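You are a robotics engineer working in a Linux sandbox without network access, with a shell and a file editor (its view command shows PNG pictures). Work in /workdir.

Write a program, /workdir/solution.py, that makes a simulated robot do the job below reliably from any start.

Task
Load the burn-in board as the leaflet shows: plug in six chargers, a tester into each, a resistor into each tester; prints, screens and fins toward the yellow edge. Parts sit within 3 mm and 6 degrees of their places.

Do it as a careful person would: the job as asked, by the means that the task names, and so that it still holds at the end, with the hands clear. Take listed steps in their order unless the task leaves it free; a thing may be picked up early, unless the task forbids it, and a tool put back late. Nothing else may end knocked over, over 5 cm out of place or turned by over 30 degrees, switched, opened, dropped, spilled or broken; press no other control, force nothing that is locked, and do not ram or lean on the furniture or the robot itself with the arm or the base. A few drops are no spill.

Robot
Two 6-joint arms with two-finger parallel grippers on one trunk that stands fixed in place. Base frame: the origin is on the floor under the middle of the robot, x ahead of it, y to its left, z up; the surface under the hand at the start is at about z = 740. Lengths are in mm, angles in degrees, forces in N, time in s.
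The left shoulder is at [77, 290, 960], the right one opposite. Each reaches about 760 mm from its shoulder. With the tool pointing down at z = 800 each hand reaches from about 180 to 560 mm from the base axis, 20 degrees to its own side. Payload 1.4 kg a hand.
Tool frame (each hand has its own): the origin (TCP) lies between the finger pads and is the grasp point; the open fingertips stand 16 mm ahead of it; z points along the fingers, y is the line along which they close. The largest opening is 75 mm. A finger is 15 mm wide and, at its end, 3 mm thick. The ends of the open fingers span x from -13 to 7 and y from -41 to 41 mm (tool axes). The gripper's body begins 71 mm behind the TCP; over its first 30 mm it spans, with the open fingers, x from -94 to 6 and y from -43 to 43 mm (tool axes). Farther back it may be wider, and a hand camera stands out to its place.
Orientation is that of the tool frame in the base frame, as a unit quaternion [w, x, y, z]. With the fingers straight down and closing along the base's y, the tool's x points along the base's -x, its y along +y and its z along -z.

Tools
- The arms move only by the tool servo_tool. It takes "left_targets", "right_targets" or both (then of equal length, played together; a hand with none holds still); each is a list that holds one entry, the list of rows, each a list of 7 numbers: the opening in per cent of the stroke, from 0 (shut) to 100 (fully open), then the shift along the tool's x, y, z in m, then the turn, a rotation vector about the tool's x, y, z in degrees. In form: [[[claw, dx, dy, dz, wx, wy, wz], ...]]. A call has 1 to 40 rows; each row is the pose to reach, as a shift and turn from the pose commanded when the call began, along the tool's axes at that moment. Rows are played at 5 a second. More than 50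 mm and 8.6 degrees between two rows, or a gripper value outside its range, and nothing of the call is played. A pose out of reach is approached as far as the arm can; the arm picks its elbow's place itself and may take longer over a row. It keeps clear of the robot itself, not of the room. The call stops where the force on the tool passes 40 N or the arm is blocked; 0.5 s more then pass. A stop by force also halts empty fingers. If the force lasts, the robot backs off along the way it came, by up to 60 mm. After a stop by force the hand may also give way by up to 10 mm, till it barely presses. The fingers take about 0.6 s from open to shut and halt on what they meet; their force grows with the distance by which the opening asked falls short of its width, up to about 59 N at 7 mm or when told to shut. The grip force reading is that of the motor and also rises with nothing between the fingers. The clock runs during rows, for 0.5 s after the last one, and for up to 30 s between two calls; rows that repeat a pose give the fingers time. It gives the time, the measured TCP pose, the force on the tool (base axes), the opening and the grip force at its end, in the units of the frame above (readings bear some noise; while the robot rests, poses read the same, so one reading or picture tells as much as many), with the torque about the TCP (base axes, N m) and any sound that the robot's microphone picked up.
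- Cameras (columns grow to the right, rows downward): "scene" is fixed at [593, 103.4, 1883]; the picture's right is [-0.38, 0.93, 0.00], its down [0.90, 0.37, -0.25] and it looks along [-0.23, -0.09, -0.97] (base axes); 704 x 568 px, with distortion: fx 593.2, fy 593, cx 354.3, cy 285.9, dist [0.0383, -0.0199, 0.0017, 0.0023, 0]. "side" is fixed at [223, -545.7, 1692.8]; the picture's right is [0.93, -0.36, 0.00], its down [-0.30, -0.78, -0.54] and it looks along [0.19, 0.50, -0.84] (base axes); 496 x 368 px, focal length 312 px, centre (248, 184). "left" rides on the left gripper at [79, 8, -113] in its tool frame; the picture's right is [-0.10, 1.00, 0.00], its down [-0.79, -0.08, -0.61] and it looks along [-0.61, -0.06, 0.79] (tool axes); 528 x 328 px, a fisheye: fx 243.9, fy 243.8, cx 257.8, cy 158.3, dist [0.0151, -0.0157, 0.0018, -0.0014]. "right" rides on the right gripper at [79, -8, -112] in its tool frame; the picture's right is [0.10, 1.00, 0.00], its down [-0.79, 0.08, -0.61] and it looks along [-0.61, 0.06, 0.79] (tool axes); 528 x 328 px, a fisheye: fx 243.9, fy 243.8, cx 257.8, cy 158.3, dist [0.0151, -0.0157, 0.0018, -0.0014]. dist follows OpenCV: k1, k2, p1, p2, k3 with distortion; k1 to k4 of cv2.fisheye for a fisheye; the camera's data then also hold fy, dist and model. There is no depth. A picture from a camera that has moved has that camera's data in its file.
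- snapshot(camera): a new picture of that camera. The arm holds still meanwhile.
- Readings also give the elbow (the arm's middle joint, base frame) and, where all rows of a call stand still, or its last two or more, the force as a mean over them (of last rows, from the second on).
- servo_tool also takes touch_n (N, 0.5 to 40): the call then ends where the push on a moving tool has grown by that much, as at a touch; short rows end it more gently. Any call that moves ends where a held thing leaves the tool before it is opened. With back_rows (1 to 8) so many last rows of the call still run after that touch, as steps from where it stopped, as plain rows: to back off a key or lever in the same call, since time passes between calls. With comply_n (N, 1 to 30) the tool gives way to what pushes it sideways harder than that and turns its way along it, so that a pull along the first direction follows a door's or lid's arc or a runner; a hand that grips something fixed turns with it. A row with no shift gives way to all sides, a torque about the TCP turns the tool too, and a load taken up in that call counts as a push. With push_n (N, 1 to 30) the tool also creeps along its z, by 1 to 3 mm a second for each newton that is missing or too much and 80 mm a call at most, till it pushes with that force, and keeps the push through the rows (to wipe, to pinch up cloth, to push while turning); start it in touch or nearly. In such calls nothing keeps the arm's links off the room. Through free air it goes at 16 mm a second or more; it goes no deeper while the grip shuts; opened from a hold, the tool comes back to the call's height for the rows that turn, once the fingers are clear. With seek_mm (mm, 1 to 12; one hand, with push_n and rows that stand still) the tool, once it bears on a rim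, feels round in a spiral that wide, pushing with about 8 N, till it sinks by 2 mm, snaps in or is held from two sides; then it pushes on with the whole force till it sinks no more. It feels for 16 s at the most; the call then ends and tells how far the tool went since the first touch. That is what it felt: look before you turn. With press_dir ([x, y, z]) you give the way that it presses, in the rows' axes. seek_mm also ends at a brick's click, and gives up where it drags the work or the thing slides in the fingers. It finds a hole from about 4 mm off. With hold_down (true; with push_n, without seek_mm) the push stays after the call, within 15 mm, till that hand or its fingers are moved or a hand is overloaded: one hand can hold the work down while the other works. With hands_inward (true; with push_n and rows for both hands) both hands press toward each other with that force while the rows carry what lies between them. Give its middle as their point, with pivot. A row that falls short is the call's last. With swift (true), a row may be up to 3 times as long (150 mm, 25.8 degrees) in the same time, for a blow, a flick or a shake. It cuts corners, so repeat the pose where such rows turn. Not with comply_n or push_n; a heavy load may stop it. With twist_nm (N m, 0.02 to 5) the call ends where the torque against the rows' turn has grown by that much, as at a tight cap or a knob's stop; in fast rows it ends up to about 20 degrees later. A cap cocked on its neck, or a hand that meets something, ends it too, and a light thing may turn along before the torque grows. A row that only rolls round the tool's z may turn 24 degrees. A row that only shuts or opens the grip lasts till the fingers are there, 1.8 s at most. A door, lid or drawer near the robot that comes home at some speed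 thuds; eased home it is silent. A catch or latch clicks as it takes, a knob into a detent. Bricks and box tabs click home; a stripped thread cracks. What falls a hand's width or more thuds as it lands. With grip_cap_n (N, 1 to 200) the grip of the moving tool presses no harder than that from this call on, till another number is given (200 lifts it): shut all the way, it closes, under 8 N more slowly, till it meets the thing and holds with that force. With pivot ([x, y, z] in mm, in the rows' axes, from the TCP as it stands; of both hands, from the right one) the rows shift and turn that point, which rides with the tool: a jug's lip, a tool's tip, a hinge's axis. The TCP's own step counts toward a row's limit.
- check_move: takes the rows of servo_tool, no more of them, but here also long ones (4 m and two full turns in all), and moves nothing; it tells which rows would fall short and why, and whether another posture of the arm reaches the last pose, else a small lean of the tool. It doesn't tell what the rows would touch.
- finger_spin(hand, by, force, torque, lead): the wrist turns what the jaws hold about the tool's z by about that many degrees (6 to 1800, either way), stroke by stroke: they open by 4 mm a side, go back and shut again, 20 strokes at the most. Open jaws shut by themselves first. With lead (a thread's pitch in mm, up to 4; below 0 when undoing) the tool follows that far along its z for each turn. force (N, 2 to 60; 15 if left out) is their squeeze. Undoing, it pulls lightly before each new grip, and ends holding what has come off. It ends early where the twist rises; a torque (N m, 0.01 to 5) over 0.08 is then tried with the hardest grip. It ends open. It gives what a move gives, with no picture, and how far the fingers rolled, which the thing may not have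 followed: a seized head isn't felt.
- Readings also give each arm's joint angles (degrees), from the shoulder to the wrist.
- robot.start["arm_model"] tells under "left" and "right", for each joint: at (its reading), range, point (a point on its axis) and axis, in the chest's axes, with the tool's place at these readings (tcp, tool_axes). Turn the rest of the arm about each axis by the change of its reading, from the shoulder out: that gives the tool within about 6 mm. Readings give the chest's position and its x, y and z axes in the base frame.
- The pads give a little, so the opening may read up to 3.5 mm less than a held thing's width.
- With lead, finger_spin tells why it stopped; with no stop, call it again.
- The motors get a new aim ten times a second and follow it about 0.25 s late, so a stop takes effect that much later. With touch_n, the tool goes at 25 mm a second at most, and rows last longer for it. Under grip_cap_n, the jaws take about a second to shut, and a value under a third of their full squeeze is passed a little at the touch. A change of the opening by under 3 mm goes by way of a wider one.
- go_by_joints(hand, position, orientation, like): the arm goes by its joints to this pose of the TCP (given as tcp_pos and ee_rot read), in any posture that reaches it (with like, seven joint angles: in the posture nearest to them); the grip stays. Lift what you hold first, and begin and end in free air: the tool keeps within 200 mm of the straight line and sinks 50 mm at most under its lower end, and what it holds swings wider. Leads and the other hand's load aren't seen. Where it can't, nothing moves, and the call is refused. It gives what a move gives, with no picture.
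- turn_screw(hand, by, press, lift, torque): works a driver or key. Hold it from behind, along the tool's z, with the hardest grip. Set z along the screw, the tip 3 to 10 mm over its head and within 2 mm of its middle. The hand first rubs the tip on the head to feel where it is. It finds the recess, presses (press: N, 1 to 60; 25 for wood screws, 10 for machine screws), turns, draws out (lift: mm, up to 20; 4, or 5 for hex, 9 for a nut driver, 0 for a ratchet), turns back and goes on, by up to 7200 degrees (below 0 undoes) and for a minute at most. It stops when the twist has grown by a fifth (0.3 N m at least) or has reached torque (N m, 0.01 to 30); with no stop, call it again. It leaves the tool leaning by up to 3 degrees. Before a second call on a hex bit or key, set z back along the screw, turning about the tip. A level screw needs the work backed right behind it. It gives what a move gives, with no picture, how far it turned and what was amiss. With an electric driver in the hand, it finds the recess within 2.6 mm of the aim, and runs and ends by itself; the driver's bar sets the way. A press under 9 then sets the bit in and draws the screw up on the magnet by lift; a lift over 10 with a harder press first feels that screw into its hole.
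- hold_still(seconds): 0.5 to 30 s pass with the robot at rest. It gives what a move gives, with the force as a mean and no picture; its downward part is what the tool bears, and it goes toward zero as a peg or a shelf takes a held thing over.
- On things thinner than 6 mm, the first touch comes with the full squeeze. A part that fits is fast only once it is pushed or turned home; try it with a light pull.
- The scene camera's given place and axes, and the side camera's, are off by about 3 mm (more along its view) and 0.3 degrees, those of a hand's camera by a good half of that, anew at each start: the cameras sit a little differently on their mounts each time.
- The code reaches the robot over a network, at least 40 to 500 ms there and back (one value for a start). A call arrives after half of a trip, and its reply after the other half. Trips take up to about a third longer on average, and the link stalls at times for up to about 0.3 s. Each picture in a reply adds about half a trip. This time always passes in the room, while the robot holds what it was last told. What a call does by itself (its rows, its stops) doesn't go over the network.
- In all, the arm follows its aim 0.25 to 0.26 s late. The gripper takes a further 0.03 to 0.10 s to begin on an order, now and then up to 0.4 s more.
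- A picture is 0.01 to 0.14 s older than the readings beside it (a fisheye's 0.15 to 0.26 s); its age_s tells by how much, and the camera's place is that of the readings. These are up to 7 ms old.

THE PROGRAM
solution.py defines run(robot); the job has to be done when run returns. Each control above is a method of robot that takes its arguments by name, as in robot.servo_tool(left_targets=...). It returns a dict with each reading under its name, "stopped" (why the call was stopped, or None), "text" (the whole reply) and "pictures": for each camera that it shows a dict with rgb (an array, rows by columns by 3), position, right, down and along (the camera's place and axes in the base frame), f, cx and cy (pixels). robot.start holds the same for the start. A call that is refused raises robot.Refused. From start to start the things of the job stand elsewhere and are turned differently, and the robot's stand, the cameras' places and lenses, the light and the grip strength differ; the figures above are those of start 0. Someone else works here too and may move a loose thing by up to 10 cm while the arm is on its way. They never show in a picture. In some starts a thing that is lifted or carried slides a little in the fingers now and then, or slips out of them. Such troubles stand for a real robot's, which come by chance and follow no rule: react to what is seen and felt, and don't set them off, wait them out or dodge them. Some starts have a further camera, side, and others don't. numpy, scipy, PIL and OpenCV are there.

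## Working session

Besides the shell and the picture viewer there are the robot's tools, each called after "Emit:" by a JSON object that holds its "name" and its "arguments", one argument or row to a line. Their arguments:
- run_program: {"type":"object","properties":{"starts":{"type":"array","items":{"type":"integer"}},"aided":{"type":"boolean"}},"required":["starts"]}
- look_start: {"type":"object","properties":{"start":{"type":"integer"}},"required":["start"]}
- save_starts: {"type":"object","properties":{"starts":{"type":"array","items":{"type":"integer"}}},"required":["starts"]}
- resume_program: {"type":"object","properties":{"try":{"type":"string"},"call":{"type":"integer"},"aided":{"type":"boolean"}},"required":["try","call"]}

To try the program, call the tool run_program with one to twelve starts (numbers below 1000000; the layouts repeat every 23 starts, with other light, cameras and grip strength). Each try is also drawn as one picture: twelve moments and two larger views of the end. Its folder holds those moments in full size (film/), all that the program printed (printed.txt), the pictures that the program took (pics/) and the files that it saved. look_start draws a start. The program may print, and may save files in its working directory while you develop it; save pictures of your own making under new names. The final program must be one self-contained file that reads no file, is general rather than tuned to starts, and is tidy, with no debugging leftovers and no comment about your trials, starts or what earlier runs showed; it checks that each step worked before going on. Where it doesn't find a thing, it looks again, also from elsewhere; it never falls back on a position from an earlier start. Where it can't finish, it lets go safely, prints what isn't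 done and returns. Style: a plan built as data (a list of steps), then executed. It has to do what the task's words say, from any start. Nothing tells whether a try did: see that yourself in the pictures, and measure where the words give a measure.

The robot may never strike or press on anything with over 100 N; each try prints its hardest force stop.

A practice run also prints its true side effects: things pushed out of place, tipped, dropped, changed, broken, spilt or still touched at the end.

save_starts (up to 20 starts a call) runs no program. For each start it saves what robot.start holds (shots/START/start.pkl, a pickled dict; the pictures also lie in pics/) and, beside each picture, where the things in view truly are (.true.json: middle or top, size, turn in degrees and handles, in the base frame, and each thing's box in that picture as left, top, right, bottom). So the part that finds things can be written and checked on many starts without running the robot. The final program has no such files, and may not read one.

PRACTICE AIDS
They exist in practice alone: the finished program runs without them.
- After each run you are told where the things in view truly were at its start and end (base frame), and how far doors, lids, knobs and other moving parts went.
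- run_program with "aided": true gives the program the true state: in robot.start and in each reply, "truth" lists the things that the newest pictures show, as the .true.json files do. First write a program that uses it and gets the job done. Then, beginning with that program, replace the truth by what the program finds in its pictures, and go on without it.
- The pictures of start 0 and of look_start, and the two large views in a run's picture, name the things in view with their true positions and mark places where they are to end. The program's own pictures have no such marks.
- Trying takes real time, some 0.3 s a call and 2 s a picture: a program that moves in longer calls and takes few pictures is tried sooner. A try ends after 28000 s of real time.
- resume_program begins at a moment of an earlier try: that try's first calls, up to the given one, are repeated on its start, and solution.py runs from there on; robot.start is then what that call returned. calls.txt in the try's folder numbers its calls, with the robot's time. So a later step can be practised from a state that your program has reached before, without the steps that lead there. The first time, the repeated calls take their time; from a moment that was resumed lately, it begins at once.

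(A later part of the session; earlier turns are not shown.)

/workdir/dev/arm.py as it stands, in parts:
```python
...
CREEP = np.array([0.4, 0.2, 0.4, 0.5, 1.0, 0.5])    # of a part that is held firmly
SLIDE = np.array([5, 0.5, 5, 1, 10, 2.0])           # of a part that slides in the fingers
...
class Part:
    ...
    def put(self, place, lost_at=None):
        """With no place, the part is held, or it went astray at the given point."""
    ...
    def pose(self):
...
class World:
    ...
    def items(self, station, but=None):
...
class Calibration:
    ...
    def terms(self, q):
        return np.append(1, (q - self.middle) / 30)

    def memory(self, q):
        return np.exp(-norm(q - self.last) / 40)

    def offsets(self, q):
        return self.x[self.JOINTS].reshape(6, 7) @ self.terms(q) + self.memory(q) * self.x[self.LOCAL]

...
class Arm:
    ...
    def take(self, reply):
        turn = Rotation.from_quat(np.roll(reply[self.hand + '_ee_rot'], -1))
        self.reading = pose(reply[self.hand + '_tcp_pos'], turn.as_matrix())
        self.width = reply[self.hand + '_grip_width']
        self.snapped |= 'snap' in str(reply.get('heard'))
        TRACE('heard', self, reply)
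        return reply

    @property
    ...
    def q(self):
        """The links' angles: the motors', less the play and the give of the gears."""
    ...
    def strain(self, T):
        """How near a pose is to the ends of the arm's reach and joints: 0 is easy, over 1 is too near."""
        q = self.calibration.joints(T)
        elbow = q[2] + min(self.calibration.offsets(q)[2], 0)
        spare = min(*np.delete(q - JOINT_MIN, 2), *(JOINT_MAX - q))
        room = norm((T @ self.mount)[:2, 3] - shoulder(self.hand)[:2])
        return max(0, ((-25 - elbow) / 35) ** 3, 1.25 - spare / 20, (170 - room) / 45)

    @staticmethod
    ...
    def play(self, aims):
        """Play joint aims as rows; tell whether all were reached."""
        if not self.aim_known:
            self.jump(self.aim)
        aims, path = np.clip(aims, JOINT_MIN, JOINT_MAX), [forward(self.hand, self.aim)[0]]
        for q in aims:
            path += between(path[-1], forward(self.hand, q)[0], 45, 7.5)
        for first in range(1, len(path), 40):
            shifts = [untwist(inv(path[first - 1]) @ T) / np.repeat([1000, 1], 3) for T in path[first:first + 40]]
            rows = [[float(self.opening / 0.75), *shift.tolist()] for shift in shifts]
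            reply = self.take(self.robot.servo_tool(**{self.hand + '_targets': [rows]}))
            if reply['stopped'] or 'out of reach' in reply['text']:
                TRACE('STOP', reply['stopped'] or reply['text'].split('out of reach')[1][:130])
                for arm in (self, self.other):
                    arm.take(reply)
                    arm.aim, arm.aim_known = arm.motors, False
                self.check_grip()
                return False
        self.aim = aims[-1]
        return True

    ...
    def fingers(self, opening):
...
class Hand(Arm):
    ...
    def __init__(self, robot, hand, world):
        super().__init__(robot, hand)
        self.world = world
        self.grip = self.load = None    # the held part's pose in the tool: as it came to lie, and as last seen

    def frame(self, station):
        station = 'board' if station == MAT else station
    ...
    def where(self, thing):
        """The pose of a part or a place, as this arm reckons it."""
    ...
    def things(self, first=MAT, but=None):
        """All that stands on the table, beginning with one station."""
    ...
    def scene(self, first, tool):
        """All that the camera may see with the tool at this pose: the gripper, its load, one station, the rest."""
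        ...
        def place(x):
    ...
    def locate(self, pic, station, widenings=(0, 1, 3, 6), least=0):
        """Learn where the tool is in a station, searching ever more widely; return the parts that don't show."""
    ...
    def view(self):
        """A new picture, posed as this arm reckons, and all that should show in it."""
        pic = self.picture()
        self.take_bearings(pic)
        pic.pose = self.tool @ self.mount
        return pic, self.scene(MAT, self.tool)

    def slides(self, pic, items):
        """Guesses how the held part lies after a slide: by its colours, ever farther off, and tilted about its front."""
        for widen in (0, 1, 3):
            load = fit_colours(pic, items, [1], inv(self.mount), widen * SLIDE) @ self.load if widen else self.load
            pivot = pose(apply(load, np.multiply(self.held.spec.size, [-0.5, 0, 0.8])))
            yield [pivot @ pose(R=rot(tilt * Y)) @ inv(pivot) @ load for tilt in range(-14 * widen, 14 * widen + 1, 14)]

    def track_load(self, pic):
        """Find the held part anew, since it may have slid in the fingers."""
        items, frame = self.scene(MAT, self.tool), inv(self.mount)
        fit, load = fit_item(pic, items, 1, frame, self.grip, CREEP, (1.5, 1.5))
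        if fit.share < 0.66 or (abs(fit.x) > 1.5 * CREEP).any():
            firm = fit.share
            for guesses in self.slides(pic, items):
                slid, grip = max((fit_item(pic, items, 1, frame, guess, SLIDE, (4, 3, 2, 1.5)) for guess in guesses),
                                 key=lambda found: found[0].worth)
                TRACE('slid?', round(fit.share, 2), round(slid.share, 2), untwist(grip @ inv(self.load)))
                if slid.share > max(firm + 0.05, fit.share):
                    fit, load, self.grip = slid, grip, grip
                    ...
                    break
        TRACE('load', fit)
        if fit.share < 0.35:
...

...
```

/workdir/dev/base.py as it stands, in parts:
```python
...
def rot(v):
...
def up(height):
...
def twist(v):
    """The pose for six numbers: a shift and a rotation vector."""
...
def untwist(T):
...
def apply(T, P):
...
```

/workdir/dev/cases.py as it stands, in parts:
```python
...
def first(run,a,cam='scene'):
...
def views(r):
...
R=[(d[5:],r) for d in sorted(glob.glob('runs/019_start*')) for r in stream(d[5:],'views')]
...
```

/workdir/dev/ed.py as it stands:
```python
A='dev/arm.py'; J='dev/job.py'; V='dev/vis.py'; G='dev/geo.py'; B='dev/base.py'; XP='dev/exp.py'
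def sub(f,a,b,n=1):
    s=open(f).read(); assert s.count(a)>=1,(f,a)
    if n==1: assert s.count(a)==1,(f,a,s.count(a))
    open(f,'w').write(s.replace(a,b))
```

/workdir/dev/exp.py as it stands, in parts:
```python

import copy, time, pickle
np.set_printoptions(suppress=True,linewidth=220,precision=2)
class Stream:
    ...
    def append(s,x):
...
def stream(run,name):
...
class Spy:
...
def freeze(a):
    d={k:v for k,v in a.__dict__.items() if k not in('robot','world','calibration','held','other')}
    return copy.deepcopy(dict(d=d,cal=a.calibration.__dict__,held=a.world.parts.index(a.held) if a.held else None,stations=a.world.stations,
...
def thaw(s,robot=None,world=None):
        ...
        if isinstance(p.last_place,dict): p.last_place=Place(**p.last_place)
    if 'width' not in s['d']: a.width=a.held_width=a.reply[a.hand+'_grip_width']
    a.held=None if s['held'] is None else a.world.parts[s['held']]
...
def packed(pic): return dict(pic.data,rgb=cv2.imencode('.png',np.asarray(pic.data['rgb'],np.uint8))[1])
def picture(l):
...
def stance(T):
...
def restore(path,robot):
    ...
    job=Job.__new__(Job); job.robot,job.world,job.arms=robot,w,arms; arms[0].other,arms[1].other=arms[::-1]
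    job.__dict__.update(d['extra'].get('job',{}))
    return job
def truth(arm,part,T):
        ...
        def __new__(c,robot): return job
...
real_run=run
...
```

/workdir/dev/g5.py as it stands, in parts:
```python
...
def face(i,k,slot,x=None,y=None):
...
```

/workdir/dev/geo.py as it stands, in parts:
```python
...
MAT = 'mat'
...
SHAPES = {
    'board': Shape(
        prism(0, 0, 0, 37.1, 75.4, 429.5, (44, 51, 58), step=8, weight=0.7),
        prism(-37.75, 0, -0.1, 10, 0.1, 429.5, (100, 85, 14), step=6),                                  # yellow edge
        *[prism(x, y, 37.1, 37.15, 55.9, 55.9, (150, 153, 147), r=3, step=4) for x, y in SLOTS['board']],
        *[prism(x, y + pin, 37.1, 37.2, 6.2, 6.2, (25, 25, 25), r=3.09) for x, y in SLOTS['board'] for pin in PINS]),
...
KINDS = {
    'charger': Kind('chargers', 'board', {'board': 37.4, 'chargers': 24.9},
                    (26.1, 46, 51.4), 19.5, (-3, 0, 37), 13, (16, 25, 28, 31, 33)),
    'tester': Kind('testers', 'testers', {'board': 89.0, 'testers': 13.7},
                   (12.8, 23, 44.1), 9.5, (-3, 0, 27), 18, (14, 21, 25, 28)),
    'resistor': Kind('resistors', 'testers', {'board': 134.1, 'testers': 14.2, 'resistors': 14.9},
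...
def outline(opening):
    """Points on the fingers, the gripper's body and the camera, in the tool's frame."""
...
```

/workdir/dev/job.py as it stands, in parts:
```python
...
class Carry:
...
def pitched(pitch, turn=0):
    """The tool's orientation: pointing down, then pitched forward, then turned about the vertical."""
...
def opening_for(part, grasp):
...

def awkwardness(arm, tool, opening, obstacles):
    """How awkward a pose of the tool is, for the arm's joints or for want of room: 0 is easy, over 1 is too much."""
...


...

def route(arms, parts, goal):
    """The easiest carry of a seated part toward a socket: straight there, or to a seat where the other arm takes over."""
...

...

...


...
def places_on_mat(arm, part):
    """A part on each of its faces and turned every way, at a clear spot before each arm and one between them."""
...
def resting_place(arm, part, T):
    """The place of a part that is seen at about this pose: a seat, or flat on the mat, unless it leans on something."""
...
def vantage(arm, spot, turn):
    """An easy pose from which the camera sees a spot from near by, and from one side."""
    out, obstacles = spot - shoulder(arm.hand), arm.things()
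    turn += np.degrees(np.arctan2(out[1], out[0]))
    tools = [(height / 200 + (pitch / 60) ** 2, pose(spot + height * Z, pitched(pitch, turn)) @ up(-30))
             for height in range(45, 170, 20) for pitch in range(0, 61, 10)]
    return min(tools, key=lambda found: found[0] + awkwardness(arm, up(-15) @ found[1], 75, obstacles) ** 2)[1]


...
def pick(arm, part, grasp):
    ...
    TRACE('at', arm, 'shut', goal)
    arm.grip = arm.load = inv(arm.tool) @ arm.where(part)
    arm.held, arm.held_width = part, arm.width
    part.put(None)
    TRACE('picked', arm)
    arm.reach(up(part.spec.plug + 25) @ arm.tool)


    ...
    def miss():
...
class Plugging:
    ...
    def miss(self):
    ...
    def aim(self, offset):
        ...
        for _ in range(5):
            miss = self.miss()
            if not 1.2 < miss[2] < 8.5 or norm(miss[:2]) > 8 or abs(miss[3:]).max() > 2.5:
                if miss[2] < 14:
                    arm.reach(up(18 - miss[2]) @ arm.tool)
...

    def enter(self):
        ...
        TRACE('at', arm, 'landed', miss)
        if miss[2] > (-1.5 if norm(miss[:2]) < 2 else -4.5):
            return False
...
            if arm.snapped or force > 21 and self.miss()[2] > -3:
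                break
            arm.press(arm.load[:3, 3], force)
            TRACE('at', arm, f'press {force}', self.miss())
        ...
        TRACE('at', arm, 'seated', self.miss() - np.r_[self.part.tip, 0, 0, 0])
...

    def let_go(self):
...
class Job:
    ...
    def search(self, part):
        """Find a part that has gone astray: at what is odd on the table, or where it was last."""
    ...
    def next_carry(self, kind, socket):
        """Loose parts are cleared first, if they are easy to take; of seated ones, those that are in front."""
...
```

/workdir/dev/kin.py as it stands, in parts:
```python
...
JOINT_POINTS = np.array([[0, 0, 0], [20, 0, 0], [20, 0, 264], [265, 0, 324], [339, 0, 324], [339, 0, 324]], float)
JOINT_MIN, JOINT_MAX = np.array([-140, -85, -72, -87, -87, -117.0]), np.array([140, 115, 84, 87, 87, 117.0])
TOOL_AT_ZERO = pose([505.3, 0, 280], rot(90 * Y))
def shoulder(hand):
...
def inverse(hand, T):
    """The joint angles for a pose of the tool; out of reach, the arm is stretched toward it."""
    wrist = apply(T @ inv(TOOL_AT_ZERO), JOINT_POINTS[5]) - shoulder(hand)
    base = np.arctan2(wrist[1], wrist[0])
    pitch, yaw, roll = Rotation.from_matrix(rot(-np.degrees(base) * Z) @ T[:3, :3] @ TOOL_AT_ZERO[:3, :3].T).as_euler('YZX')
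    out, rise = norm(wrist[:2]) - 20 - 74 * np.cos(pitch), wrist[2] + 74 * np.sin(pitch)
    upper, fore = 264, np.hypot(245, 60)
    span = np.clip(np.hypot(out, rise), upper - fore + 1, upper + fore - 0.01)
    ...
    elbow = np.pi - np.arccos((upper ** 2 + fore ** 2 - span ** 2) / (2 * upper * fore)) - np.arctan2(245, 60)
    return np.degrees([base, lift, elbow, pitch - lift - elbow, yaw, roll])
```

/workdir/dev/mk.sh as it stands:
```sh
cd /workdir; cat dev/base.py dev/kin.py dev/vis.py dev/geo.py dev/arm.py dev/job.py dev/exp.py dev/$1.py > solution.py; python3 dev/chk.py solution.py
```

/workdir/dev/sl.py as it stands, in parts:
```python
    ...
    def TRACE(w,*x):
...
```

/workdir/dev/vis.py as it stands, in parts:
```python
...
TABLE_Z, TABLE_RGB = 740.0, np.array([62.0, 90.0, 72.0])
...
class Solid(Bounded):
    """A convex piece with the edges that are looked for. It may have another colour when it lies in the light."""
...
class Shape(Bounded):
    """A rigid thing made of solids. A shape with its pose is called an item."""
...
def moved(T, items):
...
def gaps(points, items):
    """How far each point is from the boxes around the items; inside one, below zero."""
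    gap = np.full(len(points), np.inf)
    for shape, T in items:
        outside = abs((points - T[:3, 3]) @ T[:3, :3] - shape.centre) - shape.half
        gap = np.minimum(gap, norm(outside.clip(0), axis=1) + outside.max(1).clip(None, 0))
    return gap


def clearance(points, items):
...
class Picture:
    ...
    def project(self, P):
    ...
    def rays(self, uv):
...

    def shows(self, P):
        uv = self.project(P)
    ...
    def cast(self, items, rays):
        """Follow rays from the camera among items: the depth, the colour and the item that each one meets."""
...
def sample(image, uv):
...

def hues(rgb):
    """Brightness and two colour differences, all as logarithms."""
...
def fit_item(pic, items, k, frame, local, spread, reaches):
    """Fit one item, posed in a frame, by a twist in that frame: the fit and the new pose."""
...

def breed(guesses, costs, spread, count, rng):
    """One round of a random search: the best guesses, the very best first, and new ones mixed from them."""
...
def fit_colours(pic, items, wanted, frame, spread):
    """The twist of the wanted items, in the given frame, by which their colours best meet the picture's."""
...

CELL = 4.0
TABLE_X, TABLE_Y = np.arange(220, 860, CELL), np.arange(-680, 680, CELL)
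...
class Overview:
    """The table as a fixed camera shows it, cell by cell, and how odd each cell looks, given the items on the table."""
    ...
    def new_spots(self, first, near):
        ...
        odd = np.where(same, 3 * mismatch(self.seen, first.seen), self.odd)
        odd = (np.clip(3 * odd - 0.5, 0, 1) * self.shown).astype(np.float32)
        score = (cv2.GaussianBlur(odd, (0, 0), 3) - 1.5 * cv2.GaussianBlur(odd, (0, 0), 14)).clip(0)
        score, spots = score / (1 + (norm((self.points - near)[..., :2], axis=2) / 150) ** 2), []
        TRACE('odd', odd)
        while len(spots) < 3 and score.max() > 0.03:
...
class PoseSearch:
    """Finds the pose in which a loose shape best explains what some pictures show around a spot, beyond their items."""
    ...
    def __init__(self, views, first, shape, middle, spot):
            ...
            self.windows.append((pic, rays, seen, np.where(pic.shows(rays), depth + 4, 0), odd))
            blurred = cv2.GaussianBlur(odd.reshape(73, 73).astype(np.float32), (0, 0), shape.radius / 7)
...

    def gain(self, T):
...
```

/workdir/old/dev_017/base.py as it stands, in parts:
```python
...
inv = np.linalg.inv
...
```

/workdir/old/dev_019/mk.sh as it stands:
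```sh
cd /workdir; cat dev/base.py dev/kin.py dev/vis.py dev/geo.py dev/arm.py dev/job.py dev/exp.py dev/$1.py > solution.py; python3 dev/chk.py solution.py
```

View /workdir/tmp/a.png

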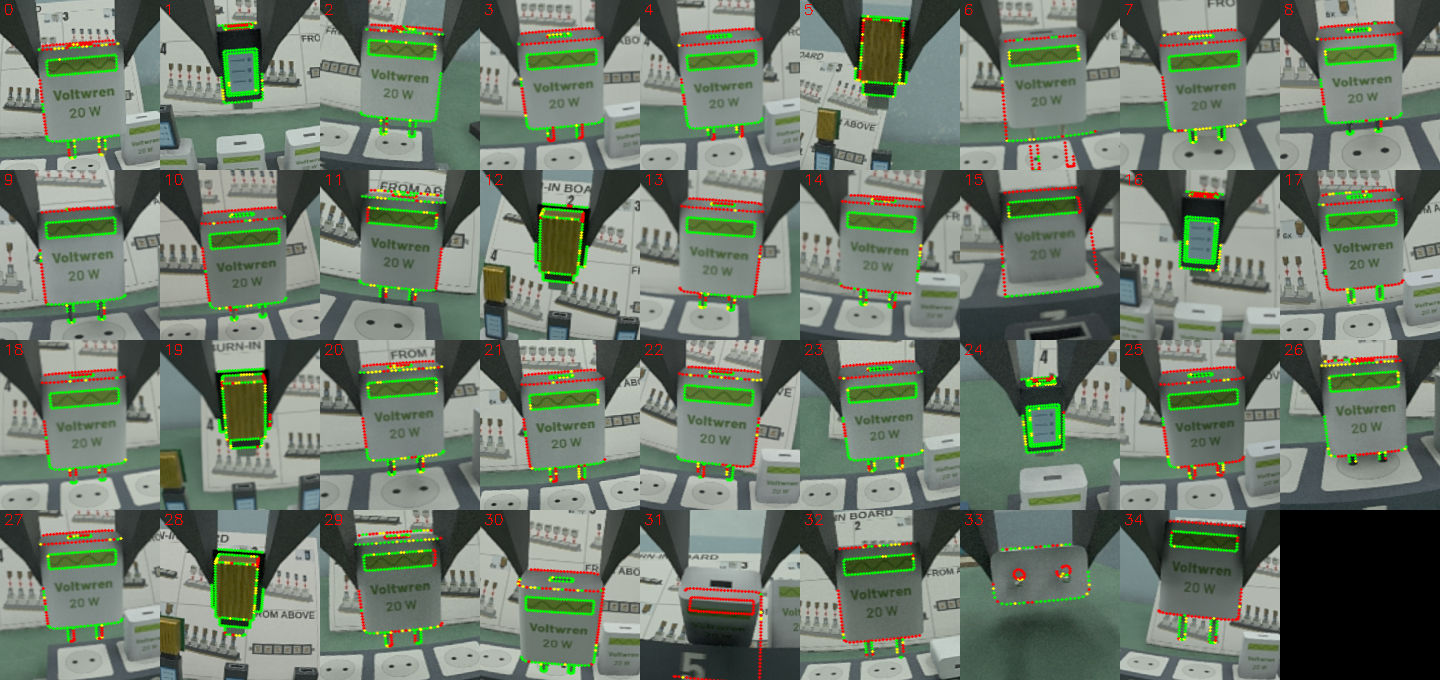

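```bash
cd /workdir; cat > dev/sb0.py <<'E'
from lib import *
import glob
rng=np.random.default_rng(1); C=[]
for d in sorted(glob.glob('runs/017_*')+glob.glob('runs/021_start15')):
    L=list({l['n']:l for l in stream(d[5:],'looks')}.values()); ref=None
    for i,l in enumerate(L):
        h=l['state']['held']
        if h is None: ref=l; j=i; continue
        if i-j<=2 and rng.random()<(.55 if h<6 else .2) or rng.random()<.02:
            a=thaw(l['state']); pic=picture(l)
            try: a.locate(pic,l['station'])
            except Trouble: continue
            fit,load=fit_item(pic,a.scene(MAT,a.tool),1,inv(a.mount),a.grip,CREEP,(1.5,1.5))
            if fit.share>.7:
                a.load=a.grip=load; C.append(dict(state=freeze(a),pic=packed(pic),ref=ref))
pickle.dump(C,open('tmp/sb.pkl','wb')); print(len(C))
zs,ys=np.arange(54,-3,-.125),np.arange(26,-26,-.125); P=np.stack(np.meshgrid(-13.1,ys,zs),-1)[:,0].transpose(1,0,2); acc=[]
for l in C:
    a=thaw(l['state'])
    if a.held.kind=='charger': pic=picture(l); acc.append(sample(pic.rgb,pic.project(apply(inv(a.mount)@a.load,P))))
m=np.mean(acc,0); im=(m[...,::-1]*1.6).clip(0,255).astype(np.uint8).copy()
for z in range(0,55,5): cv2.putText(im,'%d'%z,(0,int((54-z)*8)+4),0,.35,(0,0,255)); im[int((54-z)*8),20::8]=(0,0,255)
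for y in range(-25,26,5): im[::8,int((26-y)*8)]=(255,0,0)
cv2.imwrite('tmp/a.png',im); np.save('tmp/face.npy',m)
E
OMP_NUM_THREADS=1 python3 dev/sb0.py
```

```text
205
```

View /workdir/tmp/a.png

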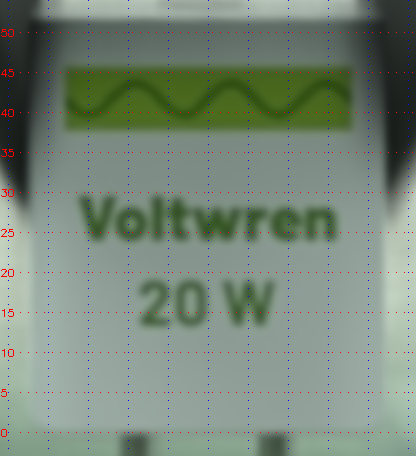

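```bash
cd /workdir; python3 -c "
import numpy as np
m=np.load('tmp/face.npy'); f=lambda z0,z1,w:m[int((54-z1)*8):int((54-z0)*8),int((26-w)*8):int((26+w)*8)].mean((0,1)).round()
print(f(24,28.6,16),f(13.2,18.8,8.2),f(20,23,15),f(38,45,17))"
cat > dev/sb.py <<'E'
from lib import *
import sys
C=pickle.load(open('tmp/sb.pkl','rb'))
def text(z0,z1,w,rgb): return Solid(list(product((-13.15,-13.05),(-w/2,w/2),(z0,z1))),rgb)
PLAIN=SHAPES['charger']; TEXT=Shape(*PLAIN.solids,text(24,28.6,32,(110,135,92)),text(13.2,18.8,16.5,(135,153,127)))
def m0(a,pic,items,frame,l):
    best=None
    for start in (a.load,fit_colours(pic,items,[1],frame,SLIDE)@a.load):
        f=fit_item(pic,items,1,frame,start,SLIDE,(3,2,1.5))
        if best is None or f[0].share>best[0].share+.05: best=f
    return best
def m1(a,pic,items,frame,l):
    load=a.load; shape=TEXT if items[1][0] is PLAIN else items[1][0]
    for k in (2,.4):
        load=fit_colours(pic,[items[0],(shape,frame@load)],[1],frame,k*SLIDE)@load
    return fit_item(pic,items,1,frame,load,SLIDE*[.4,1,.4,1,.4,1],(2.5,1.5))
def m2(a,pic,items,frame,l):
    b=thaw(l['ref']['state']); p0=picture(l['ref']); b.locate(p0,l['ref']['station']); part=b.world.parts[l['state']['held']]
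    b.load=inv(b.tool)@b.where(part); b.held=part; part.put(None); it=b.scene(MAT,b.tool)
    grid=np.stack(np.meshgrid(*[np.arange(0,n,2) for n in p0.size]),-1); rays=p0.rays(grid); depth,_,who=p0.cast(it,rays)
    on=np.flatnonzero(cv2.erode((who==1).reshape(grid.shape[:2]).astype(np.uint8),np.ones((3,3))))
    rng=np.random.default_rng(0); on=rng.choice(on,500); P=apply(a.load@inv(it[1][1]),rays[on]*depth[on,None]); uv0=grid.reshape(-1,2)[on]
    spread=2*SLIDE; guesses=np.vstack([np.zeros(6),rng.normal(size=(1600,6))*spread]); h0,h1=hues(p0.rgb),hues(pic.rgb)
    for blur in np.geomspace(4,.8,10):
        uv=pic.project(apply(frame,P@rot(-guesses[:,3:])+guesses[:,None,:3]))
        gap=sample(cv2.GaussianBlur(h1,(0,0),blur),uv)-sample(cv2.GaussianBlur(h0,(0,0),blur),uv0)
        gap-=gap.mean(1,keepdims=True).clip(-.3,.3)
        costs=np.minimum((gap**2*[.4,1,1]).sum(2),.3).mean(1)+.0002*((guesses/spread)**2).sum(1)
        guesses=breed(guesses,costs,spread*.5,400,rng)
    return fit_item(pic,items,1,frame,twist(guesses[0])@a.load,SLIDE*[.4,1,.4,1,.4,1],(2.5,1.5))
def now(a,pic,items,frame,l):
    try: a.track_load(pic)
    except Trouble: pass
    return fit_item(pic,items,1,frame,a.load,CREEP,(1.5,1.5))
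if os.path.exists('dev/sbx.py'): exec(open('dev/sbx.py').read())
def one(k):
    l=C[k]; out=[]; rng=np.random.default_rng(k); big=k%4==0
    d=rng.uniform(8,22) if big else rng.uniform(1,8); r=rng.uniform(-18,6)
    for m in sys.argv[1:]:
        a=thaw(l['state']); pic=picture(l); true=a.load; g=-true[:3,2]*[1,0,1]
        a.load=a.grip=inv(pose(g*d,rot(r*Y)))@true; t=time.process_time()
        f,load=globals()[m](a,pic,a.scene(MAT,a.tool),inv(a.mount),l)
        out.append([norm(apply(load,a.held.tip)-apply(true,a.held.tip)),abs(untwist(load@inv(true))[4]),f.share,time.process_time()-t])
    return out
from multiprocessing import Pool
O=np.array(Pool(2).map(one,range(len(C)),4)); kind=np.array([l['state']['held']//6 for l in C]); big=np.arange(len(C))%4==0
for i,m in enumerate(sys.argv[1:]):
    for k in range(3):
        o=O[kind==k,i]; bad=(o[:,0]>2.5)|(o[:,1]>4)
        print(m,'ctr'[k],len(o),'bad',bad.sum(),'big',(bad&big[kind==k]).sum(),'tip',np.percentile(o[:,0],[50,90]).round(1),'tilt',np.percentile(o[:,1],[50,90]).round(1),'%.1fs'%o[:,3].mean(),' '.join('%d:%.0f/%.2f'%(n,e[1],e[2]) for n,e in list(zip(np.flatnonzero(kind==k)[bad],o[bad]))[:8]))
E
export OMP_NUM_THREADS=1 OPENBLAS_NUM_THREADS=1; time python3 dev/sb.py m0 m1 m2
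```

```text
[56. 71. 53.] [66. 80. 66.] [86. 96. 91.] [43. 61. 19.]
m0 c 118 bad 22 big 11 tip [0.3 7.3] tilt [0.5 6.5] 0.5s 0:36/0.56 4:19/0.12 19:1/0.42 37:5/0.63 39:4/0.42 40:18/0.52 41:7/0.80 64:12/0.41
m0 t 39 bad 0 big 0 tip [0.2 0.7] tilt [0.2 0.7] 0.5s 
m0 r 48 bad 1 big 1 tip [0.3 1. ] tilt [0.5 2.3] 0.5s 204:9/0.68
m1 c 118 bad 51 big 13 tip [ 1.3 66.5] tilt [ 2.4 50.8] 0.9s 0:7/0.77 2:9/0.76 3:65/0.17 4:46/0.17 17:7/0.70 18:39/0.29 19:5/0.76 22:5/0.63
m1 t 39 bad 4 big 1 tip [0.3 1.1] tilt [0.6 2.6] 0.9s 7:6/0.84 183:9/0.60 184:6/0.95 186:8/0.62
m1 r 48 bad 10 big 3 tip [0.5 7.3] tilt [1.1 8. ] 0.9s 12:16/0.48 14:8/0.67 28:18/0.44 44:9/0.28 59:1/0.71 118:1/0.58 142:6/0.46 158:18/0.51
m2 c 118 bad 3 big 0 tip [0.2 1. ] tilt [0.2 1.6] 1.0s 18:4/0.78 39:4/0.81 77:5/0.80
m2 t 39 bad 2 big 1 tip [0.2 0.6] tilt [0.2 0.8] 1.0s 113:4/0.89 200:14/0.77
m2 r 48 bad 0 big 0 tip [0.2 0.6] tilt [0.3 1.5] 0.9s 
real	4m11.080s
user	7m47.198s
sys	0m14.639s
```

```bash
cd /workdir; PYTHONPATH=dev python3 - <<'E'
from ed import *
s=open(V).read(); a=s.index('def breed'); b=s.index('CELL = 4.0')
s=s[:a]+'''def best_twist(pic, frame, points, cost, spread, prior):
    """A random search for the twist of points, given in a frame, whose pixels cost least in an ever sharper picture."""
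    rng = np.random.default_rng(0)
    guesses = np.vstack([np.zeros(6), rng.normal(size=(1600, 6)) * spread])
    for blur in np.geomspace(4, 0.9, 9):
        uv = pic.project(apply(frame, points @ rot(-guesses[:, 3:]) + guesses[:, None, :3]))
        elite = guesses[np.argsort(cost(uv, blur).mean(1) + prior * ((guesses / spread) ** 2).sum(1))[:20]]
        a, b, c = rng.integers(20, size=(3, 400))
        guesses = np.vstack([elite, elite[a // 2] + 0.5 * (elite[b] - elite[c]) + 0.015 * spread * rng.normal(size=(400, 6))])
    return twist(elite[0])


def fit_colours(pic, items, wanted, frame, spread):
    """The twist of the wanted items, in the given frame, by which their colours best meet the picture's."""
    grid = pic.grid(3)
    rays = pic.rays(grid)
    free = (pic.cast(items[:wanted[0]], rays)[2] < 0) & (rays[:, 2] > 0.52)
    free = cv2.resize(free.reshape(grid.shape[:2]).astype(np.float32), pic.size)
    free[[0, -1]] = free[:, [0, -1]] = 0
    depth, rgb, who = pic.cast([items[k] for k in wanted], rays)
    on = np.flatnonzero((who >= 0) & (rays[:, 2] > 0.52))
    if len(on) < 60:
        return np.eye(4)
    colour = np.unique(rgb[on].round(-1), axis=0, return_inverse=True)[1].ravel()
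    chance = np.bincount(colour)[colour] ** -0.5
    on = np.random.default_rng(0).choice(on, 350, p=chance / chance.sum())
    want, seen = hues(rgb[on]), hues(pic.rgb)

    def cost(uv, blur):
        got = sample(np.dstack([blurred(seen, blur), free]), uv)
        gap, shown = got[..., :3] - want, got[..., 3]
        gap[..., 0] -= np.clip((gap[..., 0] * shown).mean(1, keepdims=True), -0.3, 0.3)
        return shown * (np.minimum((gap ** 2).sum(2), 0.5) - 0.22)

    return best_twist(pic, frame, apply(inv(frame), rays[on] * depth[on, None]), cost, spread, 0.001)


class Skin:
    """The look of an item's surface in one picture, by which it is found again in others."""

    def __init__(self, pic, items, k):
        grid = pic.grid(2)
        rays = pic.rays(grid)
        depth, _, who = pic.cast(items, rays)
        on = np.flatnonzero(cv2.erode((who == k).reshape(grid.shape[:2]).astype(np.uint8), np.ones((3, 3))))
        on = np.random.default_rng(0).permutation(on)[:500]
        self.points = apply(inv(items[k][1]), rays[on] * depth[on, None])
        self.hues, self.uv = hues(pic.rgb), grid.reshape(-1, 2)[on]

    def find(self, pic, frame, local, spread):
        seen = hues(pic.rgb)

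        def cost(uv, blur):
            gap = sample(blurred(seen, blur), uv) - sample(blurred(self.hues, blur), self.uv)
            gap -= gap.mean(1, keepdims=True).clip(-0.3, 0.3)
            return np.minimum(gap ** 2 @ [0.4, 1, 1], 0.3)

        return best_twist(pic, frame, apply(local, self.points), cost, spread, 0.0002) @ local if len(self.uv) else local


'''+s[b:]
open(V,'w').write(s)
sub(V,'''    def shows(self, P):''','''    def grid(self, step):
        return np.stack(np.meshgrid(*[np.arange(1, n, step) for n in self.size]), -1)

    def shows(self, P):''')
sub(V,'''def hues(rgb):''','''def blurred(image, radius):
    return cv2.GaussianBlur(image.astype(np.float32), (0, 0), radius)


def hues(rgb):''')
sub(V,'''        odd = (np.clip(3 * odd - 0.5, 0, 1) * self.shown).astype(np.float32)
        score = (cv2.GaussianBlur(odd, (0, 0), 3) - 1.5 * cv2.GaussianBlur(odd, (0, 0), 14)).clip(0)
        score, spots = score / (1 + (norm((self.points - near)[..., :2], axis=2) / 150) ** 2), []
''','''        odd, spots = np.clip(3 * odd - 0.5, 0, 1) * self.shown, []
        score = (blurred(odd, 3) - 1.5 * blurred(odd, 14)) / (1 + (norm((self.points - near)[..., :2], axis=2) / 150) ** 2)
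''')
sub(V,'''            blurred = cv2.GaussianBlur(odd.reshape(73, 73).astype(np.float32), (0, 0), shape.radius / 7)
            self.evidence += np.log(0.05 + sample(blurred, (pic.project(apply(inv(pic.pose), self.points)) - corner) / step))[:, 0]
''','''            cells = (pic.project(apply(inv(pic.pose), self.points)) - corner) / step
            self.evidence += np.log(0.05 + sample(blurred(odd.reshape(73, 73), shape.radius / 7), cells)[:, 0])
''')
s=open(A).read(); a=s.index('    def slides'); b=s.index("        TRACE('load', fit)")
s=s[:a]+'''    def take_up(self, part):
        """The fingers have shut on a part: note from the last picture how it lies in them."""
        self.grip = self.load = inv(self.tool) @ self.where(part)
        self.held, self.held_width = part, self.width
        part.put(None)
        self.skin = Skin(self.last_picture, self.scene(MAT, self.tool), 1)

    def track_load(self, pic):
        """Find the held part anew, since it may have slid in the fingers."""
        items, frame = self.scene(MAT, self.tool), inv(self.mount)
        fit, load = fit_item(pic, items, 1, frame, self.grip, CREEP, (1.5, 1.5))
        if fit.share < 0.72 or (abs(fit.x) > 1.5 * CREEP).any():
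            by_skin = self.skin.find(pic, frame, self.load, 2 * SLIDE)
            for start, spread in ((by_skin, SLIDE * [0.4, 1, 0.4, 1, 0.4, 1]), (self.load, SLIDE)):
                slid, grip = fit_item(pic, items, 1, frame, start, spread, (2.5, 2, 1.5))
                TRACE('slid?', round(fit.share, 2), round(slid.share, 2), untwist(grip @ inv(self.load)))
                if slid.share > fit.share + 0.05:
                    fit, load, self.grip = slid, grip, grip
'''+s[b:]
open(A,'w').write(s)
sub(A,'''        self.grip = self.load = None    # the held part's pose in the tool: as it came to lie, and as last seen
''','''        self.grip = self.load = None    # the held part's pose in the tool: as it came to lie, and as last seen
        self.skin = self.last_picture = None
''')
sub(A,'''        pic = self.picture()
        if station == MAT:''','''        pic = self.last_picture = self.picture()
        if station == MAT:''')
sub(J,'''    arm.grip = arm.load = inv(arm.tool) @ arm.where(part)
    arm.held, arm.held_width = part, arm.width
    part.put(None)
''','''    arm.take_up(part)
''')
sub(J,'''        if miss[2] > (-1.5 if norm(miss[:2]) < 2 else -4.5):
            return False
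        for force in spec.forces if self.place.home else (8,):
            if arm.snapped or force > 21 and self.miss()[2] > -3:
                break
''','''        if norm(miss[:2]) > 6 or miss[2] > (-1.5 if norm(miss[:2]) < 2 else -4.5):
            return False
        for force in spec.forces if self.place.home else (8,):
            if arm.snapped or force > 21 and not -spec.plug - 6 < self.miss()[2] < -3:
                break
''')
sub(J,'''        return arm.snapped or self.miss()[2] < (0.8 - spec.plug if self.place.home else -3.5)
''','''        miss = self.miss()
        return arm.snapped or norm(miss[:2]) < 6 and miss[2] < (0.8 - spec.plug if self.place.home else -3.5)
''')
sub('dev/sb.py','''    try: a.track_load(pic)
''','''    b=thaw(l['ref']['state']); b.last_picture=p0=picture(l['ref']); b.locate(p0,l['ref']['station']); b.take_up(b.world.parts[l['state']['held']]); a.skin=b.skin
    try: a.track_load(pic)
''')
sub(XP,"if k not in('robot','world','calibration','held','other')}","if k not in('robot','world','calibration','held','other','last_picture','skin')}\n    if a.held and getattr(a,'skin',None):\n        lo=np.maximum(a.skin.uv.min(0,initial=999)-14,0); hi=a.skin.uv.max(0,initial=0)+14; d['skin']=dict(points=a.skin.points,uv=a.skin.uv-lo,hues=a.skin.hues[lo[1]:hi[1],lo[0]:hi[0]].astype(np.float16))")
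sub(XP,"    if 'width' not in s['d']","    if 'skin' in s['d']: a.skin=Skin.__new__(Skin); a.skin.__dict__.update(s['d']['skin'])\n    if 'width' not in s['d']")
E
export OMP_NUM_THREADS=1 OPENBLAS_NUM_THREADS=1; time python3 dev/sb.py now; python3 - <<'E'
import glob,re,numpy as np
for key in ('landed','seated'):
    v=[]
    for d in glob.glob('/workdir/runs/017_*')+glob.glob('/workdir/runs/021_*'):
        for l in open(d+'/printed.txt'):
            m=re.search(key+r' \[([^\]]*)\]',l)
            if m: v.append(np.array(m.group(1).split(),float))
    v=np.array(v); r=np.hypot(v[:,0],v[:,1]); print(key,len(v),np.percentile(r,[50,90,99]),v[np.argsort(r)[-6:],:3].tolist())
E
```

```text
now c 118 bad 2 big 0 tip [0.2 1.1] tilt [0.2 2.3] 0.9s 77:4/0.84 151:4/0.79
now t 39 bad 1 big 0 tip [0.2 0.6] tilt [0.2 1. ] 1.0s 113:4/0.90
now r 48 bad 0 big 0 tip [0.2 0.6] tilt [0.3 1.5] 0.9s 
landed 309 [0.31622777 1.06301458 1.92751321] [[-1.1, -1.0, -9.4], [-1.2, -0.9, -9.4], [-1.9, -0.5, -2.2], [-2.0, -0.4, -2.1], [-2.0, -1.7, -0.8], [-9.6, -5.8, -24.7]]
seated 304 [0.41231056 1.03676263 1.45476773] [[1.4, -0.1, 0.0], [1.4, 0.2, 0.1], [1.4, 0.4, 0.3], [1.5, -0.0, 0.7], [1.5, 0.2, 0.2], [-30.0, -11.2, -22.0]]
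real	1m39.300s
user	3m7.053s
sys	0m4.532s
```

```bash
cd /workdir; PYTHONPATH=dev python3 - <<'E'
from ed import *
sub(A,'''                for arm in (self, self.other):
                    arm.take(reply)
''','''                self.snapped |= 'snap' in str(reply.get('heard'))
                for arm in (self, self.other):
                    arm.take(reply)
''')
sub(A,'''                self.snapped |= 'snap' in str(reply.get('heard'))
''','''                reply = self.robot.hold_still(seconds=0.8)
''')
E
cat > dev/d3.py <<'E'
def main(robot):
    rng=np.random.default_rng(int(abs(robot.start['left_tcp_pos'][0])*10)); seen={}; when={k:rng.choice(6,n,replace=False) for k,n in zip(KINDS,(2,1,1))}
    def drop(arm):
        p=arm.held
        if p.last_place.station!=p.spec.tray: return
        seen[p.kind]=seen.get(p.kind,-1)+1
        if seen[p.kind] in when[p.kind]: return int(rng.integers(6,24))
    DEV['drop']=drop
    real_run(robot)
E
sh dev/mk.sh d3; cat > dev/smoke.py <<'E'
from cases import *
run,r=R[55]; a,V=views(r); p=a.world.parts[r['part']]
job=restore('021_start8/d207',None); job.world.stations=a.world.stations; arm=job.arms[1]; arm.calibration=a.calibration; p=job.world.parts[r['part']]
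t=time.time(); T=PoseSearch(V,first(run,a),p.shape,p.middle,r['spot']).run(); print(stance(T),time.time()-t)
p.put(resting_place(arm,p,T)); DEV['on']=True; t=time.time(); TRACE('route',job.next_carry('charger',4)); print(time.time()-t)
p.put(None); p.put(resting_place(arm,p,pose([-200,0,-37])@T@twist([0,0,0,4,5,0]))); print(stance(arm.where(p))); TRACE('route',job.next_carry('charger',4))
E
python3 dev/smoke.py; grep -n "extra=" dev/exp.py
```

```text
B tilt 1 yaw -3 at [ 588.8 -137.3  788.9] 10.660717248916626
regrasp 6.11 [0. 0.]
route 0.00 right z [-0.71  0.   -0.71] y [0. 1. 0.] mat None -> mat None B tilt 0 yaw 121 at [320.6   6.9 753.1]
27.11716079711914
B tilt 0 yaw 1 at [ 388.8 -138.5  753.1]
regrasp 6.1 [0. 0.]
route 0.00 right z [-1.    0.    0.09] y [0. 1. 0.] mat None -> mat None B tilt 0 yaw 151 at [317.5   3.6 753.1]
91:    extra={k:v for k,v in job.__dict__.items() if k not in('robot','arms','world')}
92:    pickle.dump(dict(arms=[freeze(a) for a in job.arms],extra=dict(job=extra)),open(name+'.ck','wb')); print('CHECKPOINT',name)
```

```bash
cd /workdir; PYTHONPATH=dev python3 - <<'E'
from ed import *
s=open(J).read(); a=s.index('def awkwardness'); b=s.index('def route')
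s=s[:a]+'''def awkwardness(arm, tools, openings, obstacles):
    """How awkward poses of the tool are, for the arm's joints or for want of room: 0 is easy, over 1 is too much."""
    points = np.array([apply(tool, outline(opening)) for tool, opening in zip(tools, openings)])
    room, tips = gaps(points, obstacles), outline(0)[:, 2] >= -30
    strains = [max(arm.strain(tool), arm.strain(up(40) @ tool)) for tool in tools]
    body = np.minimum(room, points[..., 2] - TABLE_Z)[:, ~tips].min(1)
    return np.max([strains, 1.1 - body / 15, (2 - room[:, tips].min(1)) / 3], 0)


def grasp_costs(arm, part, place, grasps):
    """How awkward it is to handle a part at a place with each of these grasps; a loose part may cover the place."""
    T, costs = arm.where(place), np.full(len(grasps), np.inf)
    covered = clearance(apply(T, part.shape.edges['point']), moved(arm.frame(MAT), arm.world.items(MAT, part))) < 3
    tools = T @ grasps
    fair = (tools[:, 2, 2] < -0.4) & (abs(tools[:, 2, 1]) < 0.65) & (tools[:, 0, 0] < 0.7) & (tools[:, 2, 0] < 0.4)
    if fair.any() and (place is part.place or not covered):
        openings = [opening_for(part, grasp) for grasp in grasps[fair]]
        costs[fair] = awkwardness(arm, tools[fair], openings, arm.things(but=part))
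    return costs + 2 * tools[:, 2, 1] ** 2 + covered


'''+s[b:]
open(J,'w').write(s)
sub(J,'''    out, obstacles = spot - shoulder(arm.hand), arm.things()
    turn += np.degrees(np.arctan2(out[1], out[0]))
    tools = [(height / 200 + (pitch / 60) ** 2, pose(spot + height * Z, pitched(pitch, turn)) @ up(-30))
             for height in range(45, 170, 20) for pitch in range(0, 61, 10)]
    return min(tools, key=lambda found: found[0] + awkwardness(arm, up(-15) @ found[1], 75, obstacles) ** 2)[1]
''','''    out = spot - shoulder(arm.hand)
    turn += np.degrees(np.arctan2(out[1], out[0]))
    heights, pitches = np.array(list(product(range(45, 170, 20), range(0, 61, 10)))).T
    tools = np.array([pose(spot + height * Z, pitched(pitch, turn)) @ up(-30) for height, pitch in zip(heights, pitches)])
    costs = awkwardness(arm, up(-15) @ tools, [75] * len(tools), arm.things())
    return tools[np.argmin(costs ** 2 + heights / 200 + (pitches / 60) ** 2)]
''')
sub(V,'''    gap = np.full(len(points), np.inf)
''','''    gap = np.full(points.shape[:-1], np.inf)
''')
sub(V,"norm(outside.clip(0), axis=1) + outside.max(1).clip(None, 0))","norm(outside.clip(0), axis=-1) + outside.max(-1).clip(None, 0))")
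sub(XP,"if k not in('robot','arms','world')}\n","if k not in('robot','arms','world','first')}\n    if not os.path.exists('first.pkl'): pickle.dump({k:v.__dict__ for k,v in job.first.items()},open('first.pkl','wb'))\n")
sub(XP,"import copy, time, pickle","import copy, time, pickle, os")
sub(XP,"    job.__dict__.update(d['extra'].get('job',{}))\n","""    job.__dict__.update(d['extra'].get('job',{})); job.first={}; f='/workdir/runs/'+path.split('/')[0]+'/first.pkl'
    for k,v in pickle.load(open(f,'rb')).items() if os.path.exists(f) else ():
        job.first[k]=Overview.__new__(Overview); job.first[k].__dict__.update(v)
""")
E
cat > tmp/t.py <<'E'
import sys; sys.path.insert(0,'dev')
from lib import *
job=restore('021_start8/d207',None); arm=job.arms[1]; p=job.world.parts[1]
grasps = np.array([pose(p.middle, pitched(pitch, turn)) for turn in range(0, 360, 90) for pitch in range(-180, 180, 5)])
out=[]
for pl in places_on_mat(arm,p):
  for a in job.arms:
    for t in a.where(pl)@grasps:
        if t[2,2]<-.4 and abs(t[2,1])<.65: out.append((a.strain(t),t[0,0],t[2,0]))
o=np.array(out); ok=o[o[:,0]<.8]; print(len(o),len(ok),np.percentile(ok[:,1],[50,90,99,100]),np.percentile(ok[:,2],[50,90,99,100]),((o[:,1]<.7)&(o[:,2]<.4)).sum())
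E
python3 tmp/t.py; python3 dev/smoke.py
```

```text
23328 8056 [-0.38  0.47  0.85  0.87] [-0.09  0.71  0.91  0.91] 12816
B tilt 1 yaw -3 at [ 588.8 -137.3  788.9] 9.335414409637451
regrasp inf [inf inf]Traceback (most recent call last):
  File "/workdir/dev/smoke.py", line 5, in <module>
    p.put(resting_place(arm,p,T)); DEV['on']=True; t=time.time(); TRACE('route',job.next_carry('charger',4)); print(time.time()-t)
                                                                                ~~~~~~~~~~~~~~^^^^^^^^^^^^^
  File "job.py", line 488, in next_carry
lib.Trouble: no charger can be brought to socket 5
```

```bash
cd /workdir; PYTHONPATH=dev python3 - <<'E'
from ed import *
K='dev/kin.py'
sub(J," & (tools[:, 0, 0] < 0.7) & (tools[:, 2, 0] < 0.4)","")
sub(J,'''    strains = [max(arm.strain(tool), arm.strain(up(40) @ tool)) for tool in tools]
''','')
sub(J,"np.max([strains, 1.1","np.max([arm.strain(tools), arm.strain(up(40) @ tools), 1.1")
sub(K,'''    """The joint angles for a pose of the tool; out of reach, the arm is stretched toward it."""
    wrist = apply(T @ inv(TOOL_AT_ZERO), JOINT_POINTS[5]) - shoulder(hand)
    base = np.arctan2(wrist[1], wrist[0])
    pitch, yaw, roll = Rotation.from_matrix(rot(-np.degrees(base) * Z) @ T[:3, :3] @ TOOL_AT_ZERO[:3, :3].T).as_euler('YZX')
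    out, rise = norm(wrist[:2]) - 20 - 74 * np.cos(pitch), wrist[2] + 74 * np.sin(pitch)
''','''    """The joint angles for one pose of the tool, or for many; out of reach, the arm is stretched toward it."""
    wrist = T @ inv(TOOL_AT_ZERO) @ pose(JOINT_POINTS[5])
    x, y, z = (wrist[..., :3, 3] - shoulder(hand)).T
    base = np.arctan2(y, x)
    turn = rot(np.multiply.outer(-np.degrees(base), Z)) @ wrist[..., :3, :3]
    pitch, yaw, roll = Rotation.from_matrix(turn).as_euler('YZX').T
    out, rise = np.hypot(x, y) - 20 - 74 * np.cos(pitch), z + 74 * np.sin(pitch)
''')
sub(K,"pitch - lift - elbow, yaw, roll])","pitch - lift - elbow, yaw, roll]).T")
sub(A,"np.append(1, (q - self.middle) / 30)","np.insert((q - self.middle) / 30, 0, 1, axis=-1)")
sub(A,"np.exp(-norm(q - self.last) / 40)","np.exp(-norm(q - self.last, axis=-1, keepdims=True) / 40)")
sub(A,"self.x[self.JOINTS].reshape(6, 7) @ self.terms(q) +","self.terms(q) @ self.x[self.JOINTS].reshape(6, 7).T +")
sub(A,'''        elbow = q[2] + min(self.calibration.offsets(q)[2], 0)
        spare = min(*np.delete(q - JOINT_MIN, 2), *(JOINT_MAX - q))
        room = norm((T @ self.mount)[:2, 3] - shoulder(self.hand)[:2])
        return max(0, ((-25 - elbow) / 35) ** 3, 1.25 - spare / 20, (170 - room) / 45)
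''','''        elbow = (q + self.calibration.offsets(q).clip(None, 0))[..., 2]
        spare = np.minimum(np.delete(q - JOINT_MIN, 2, axis=-1).min(-1), (JOINT_MAX - q).min(-1))
        room = norm((T @ self.mount)[..., :2, 3] - shoulder(self.hand)[:2], axis=-1)
        return np.max([((-25 - elbow) / 35) ** 3, 1.25 - spare / 20, (170 - room) / 45], 0).clip(0)
''')
E
python3 dev/smoke.py; sh dev/mk.sh d3
```

```text
B tilt 1 yaw -3 at [ 588.8 -137.3  788.9] 10.23054027557373
regrasp 6.11 [0. 0.]
route 0.00 right z [-0.71  0.   -0.71] y [0. 1. 0.] mat None -> mat None B tilt 0 yaw 121 at [320.6   6.9 753.1]
9.738676309585571
B tilt 0 yaw 1 at [ 388.8 -138.5  753.1]
regrasp 6.1 [0. 0.]
route 0.00 right z [-1.    0.    0.09] y [0. 1. 0.] mat None -> mat None B tilt 0 yaw 151 at [317.5   3.6 753.1]
```

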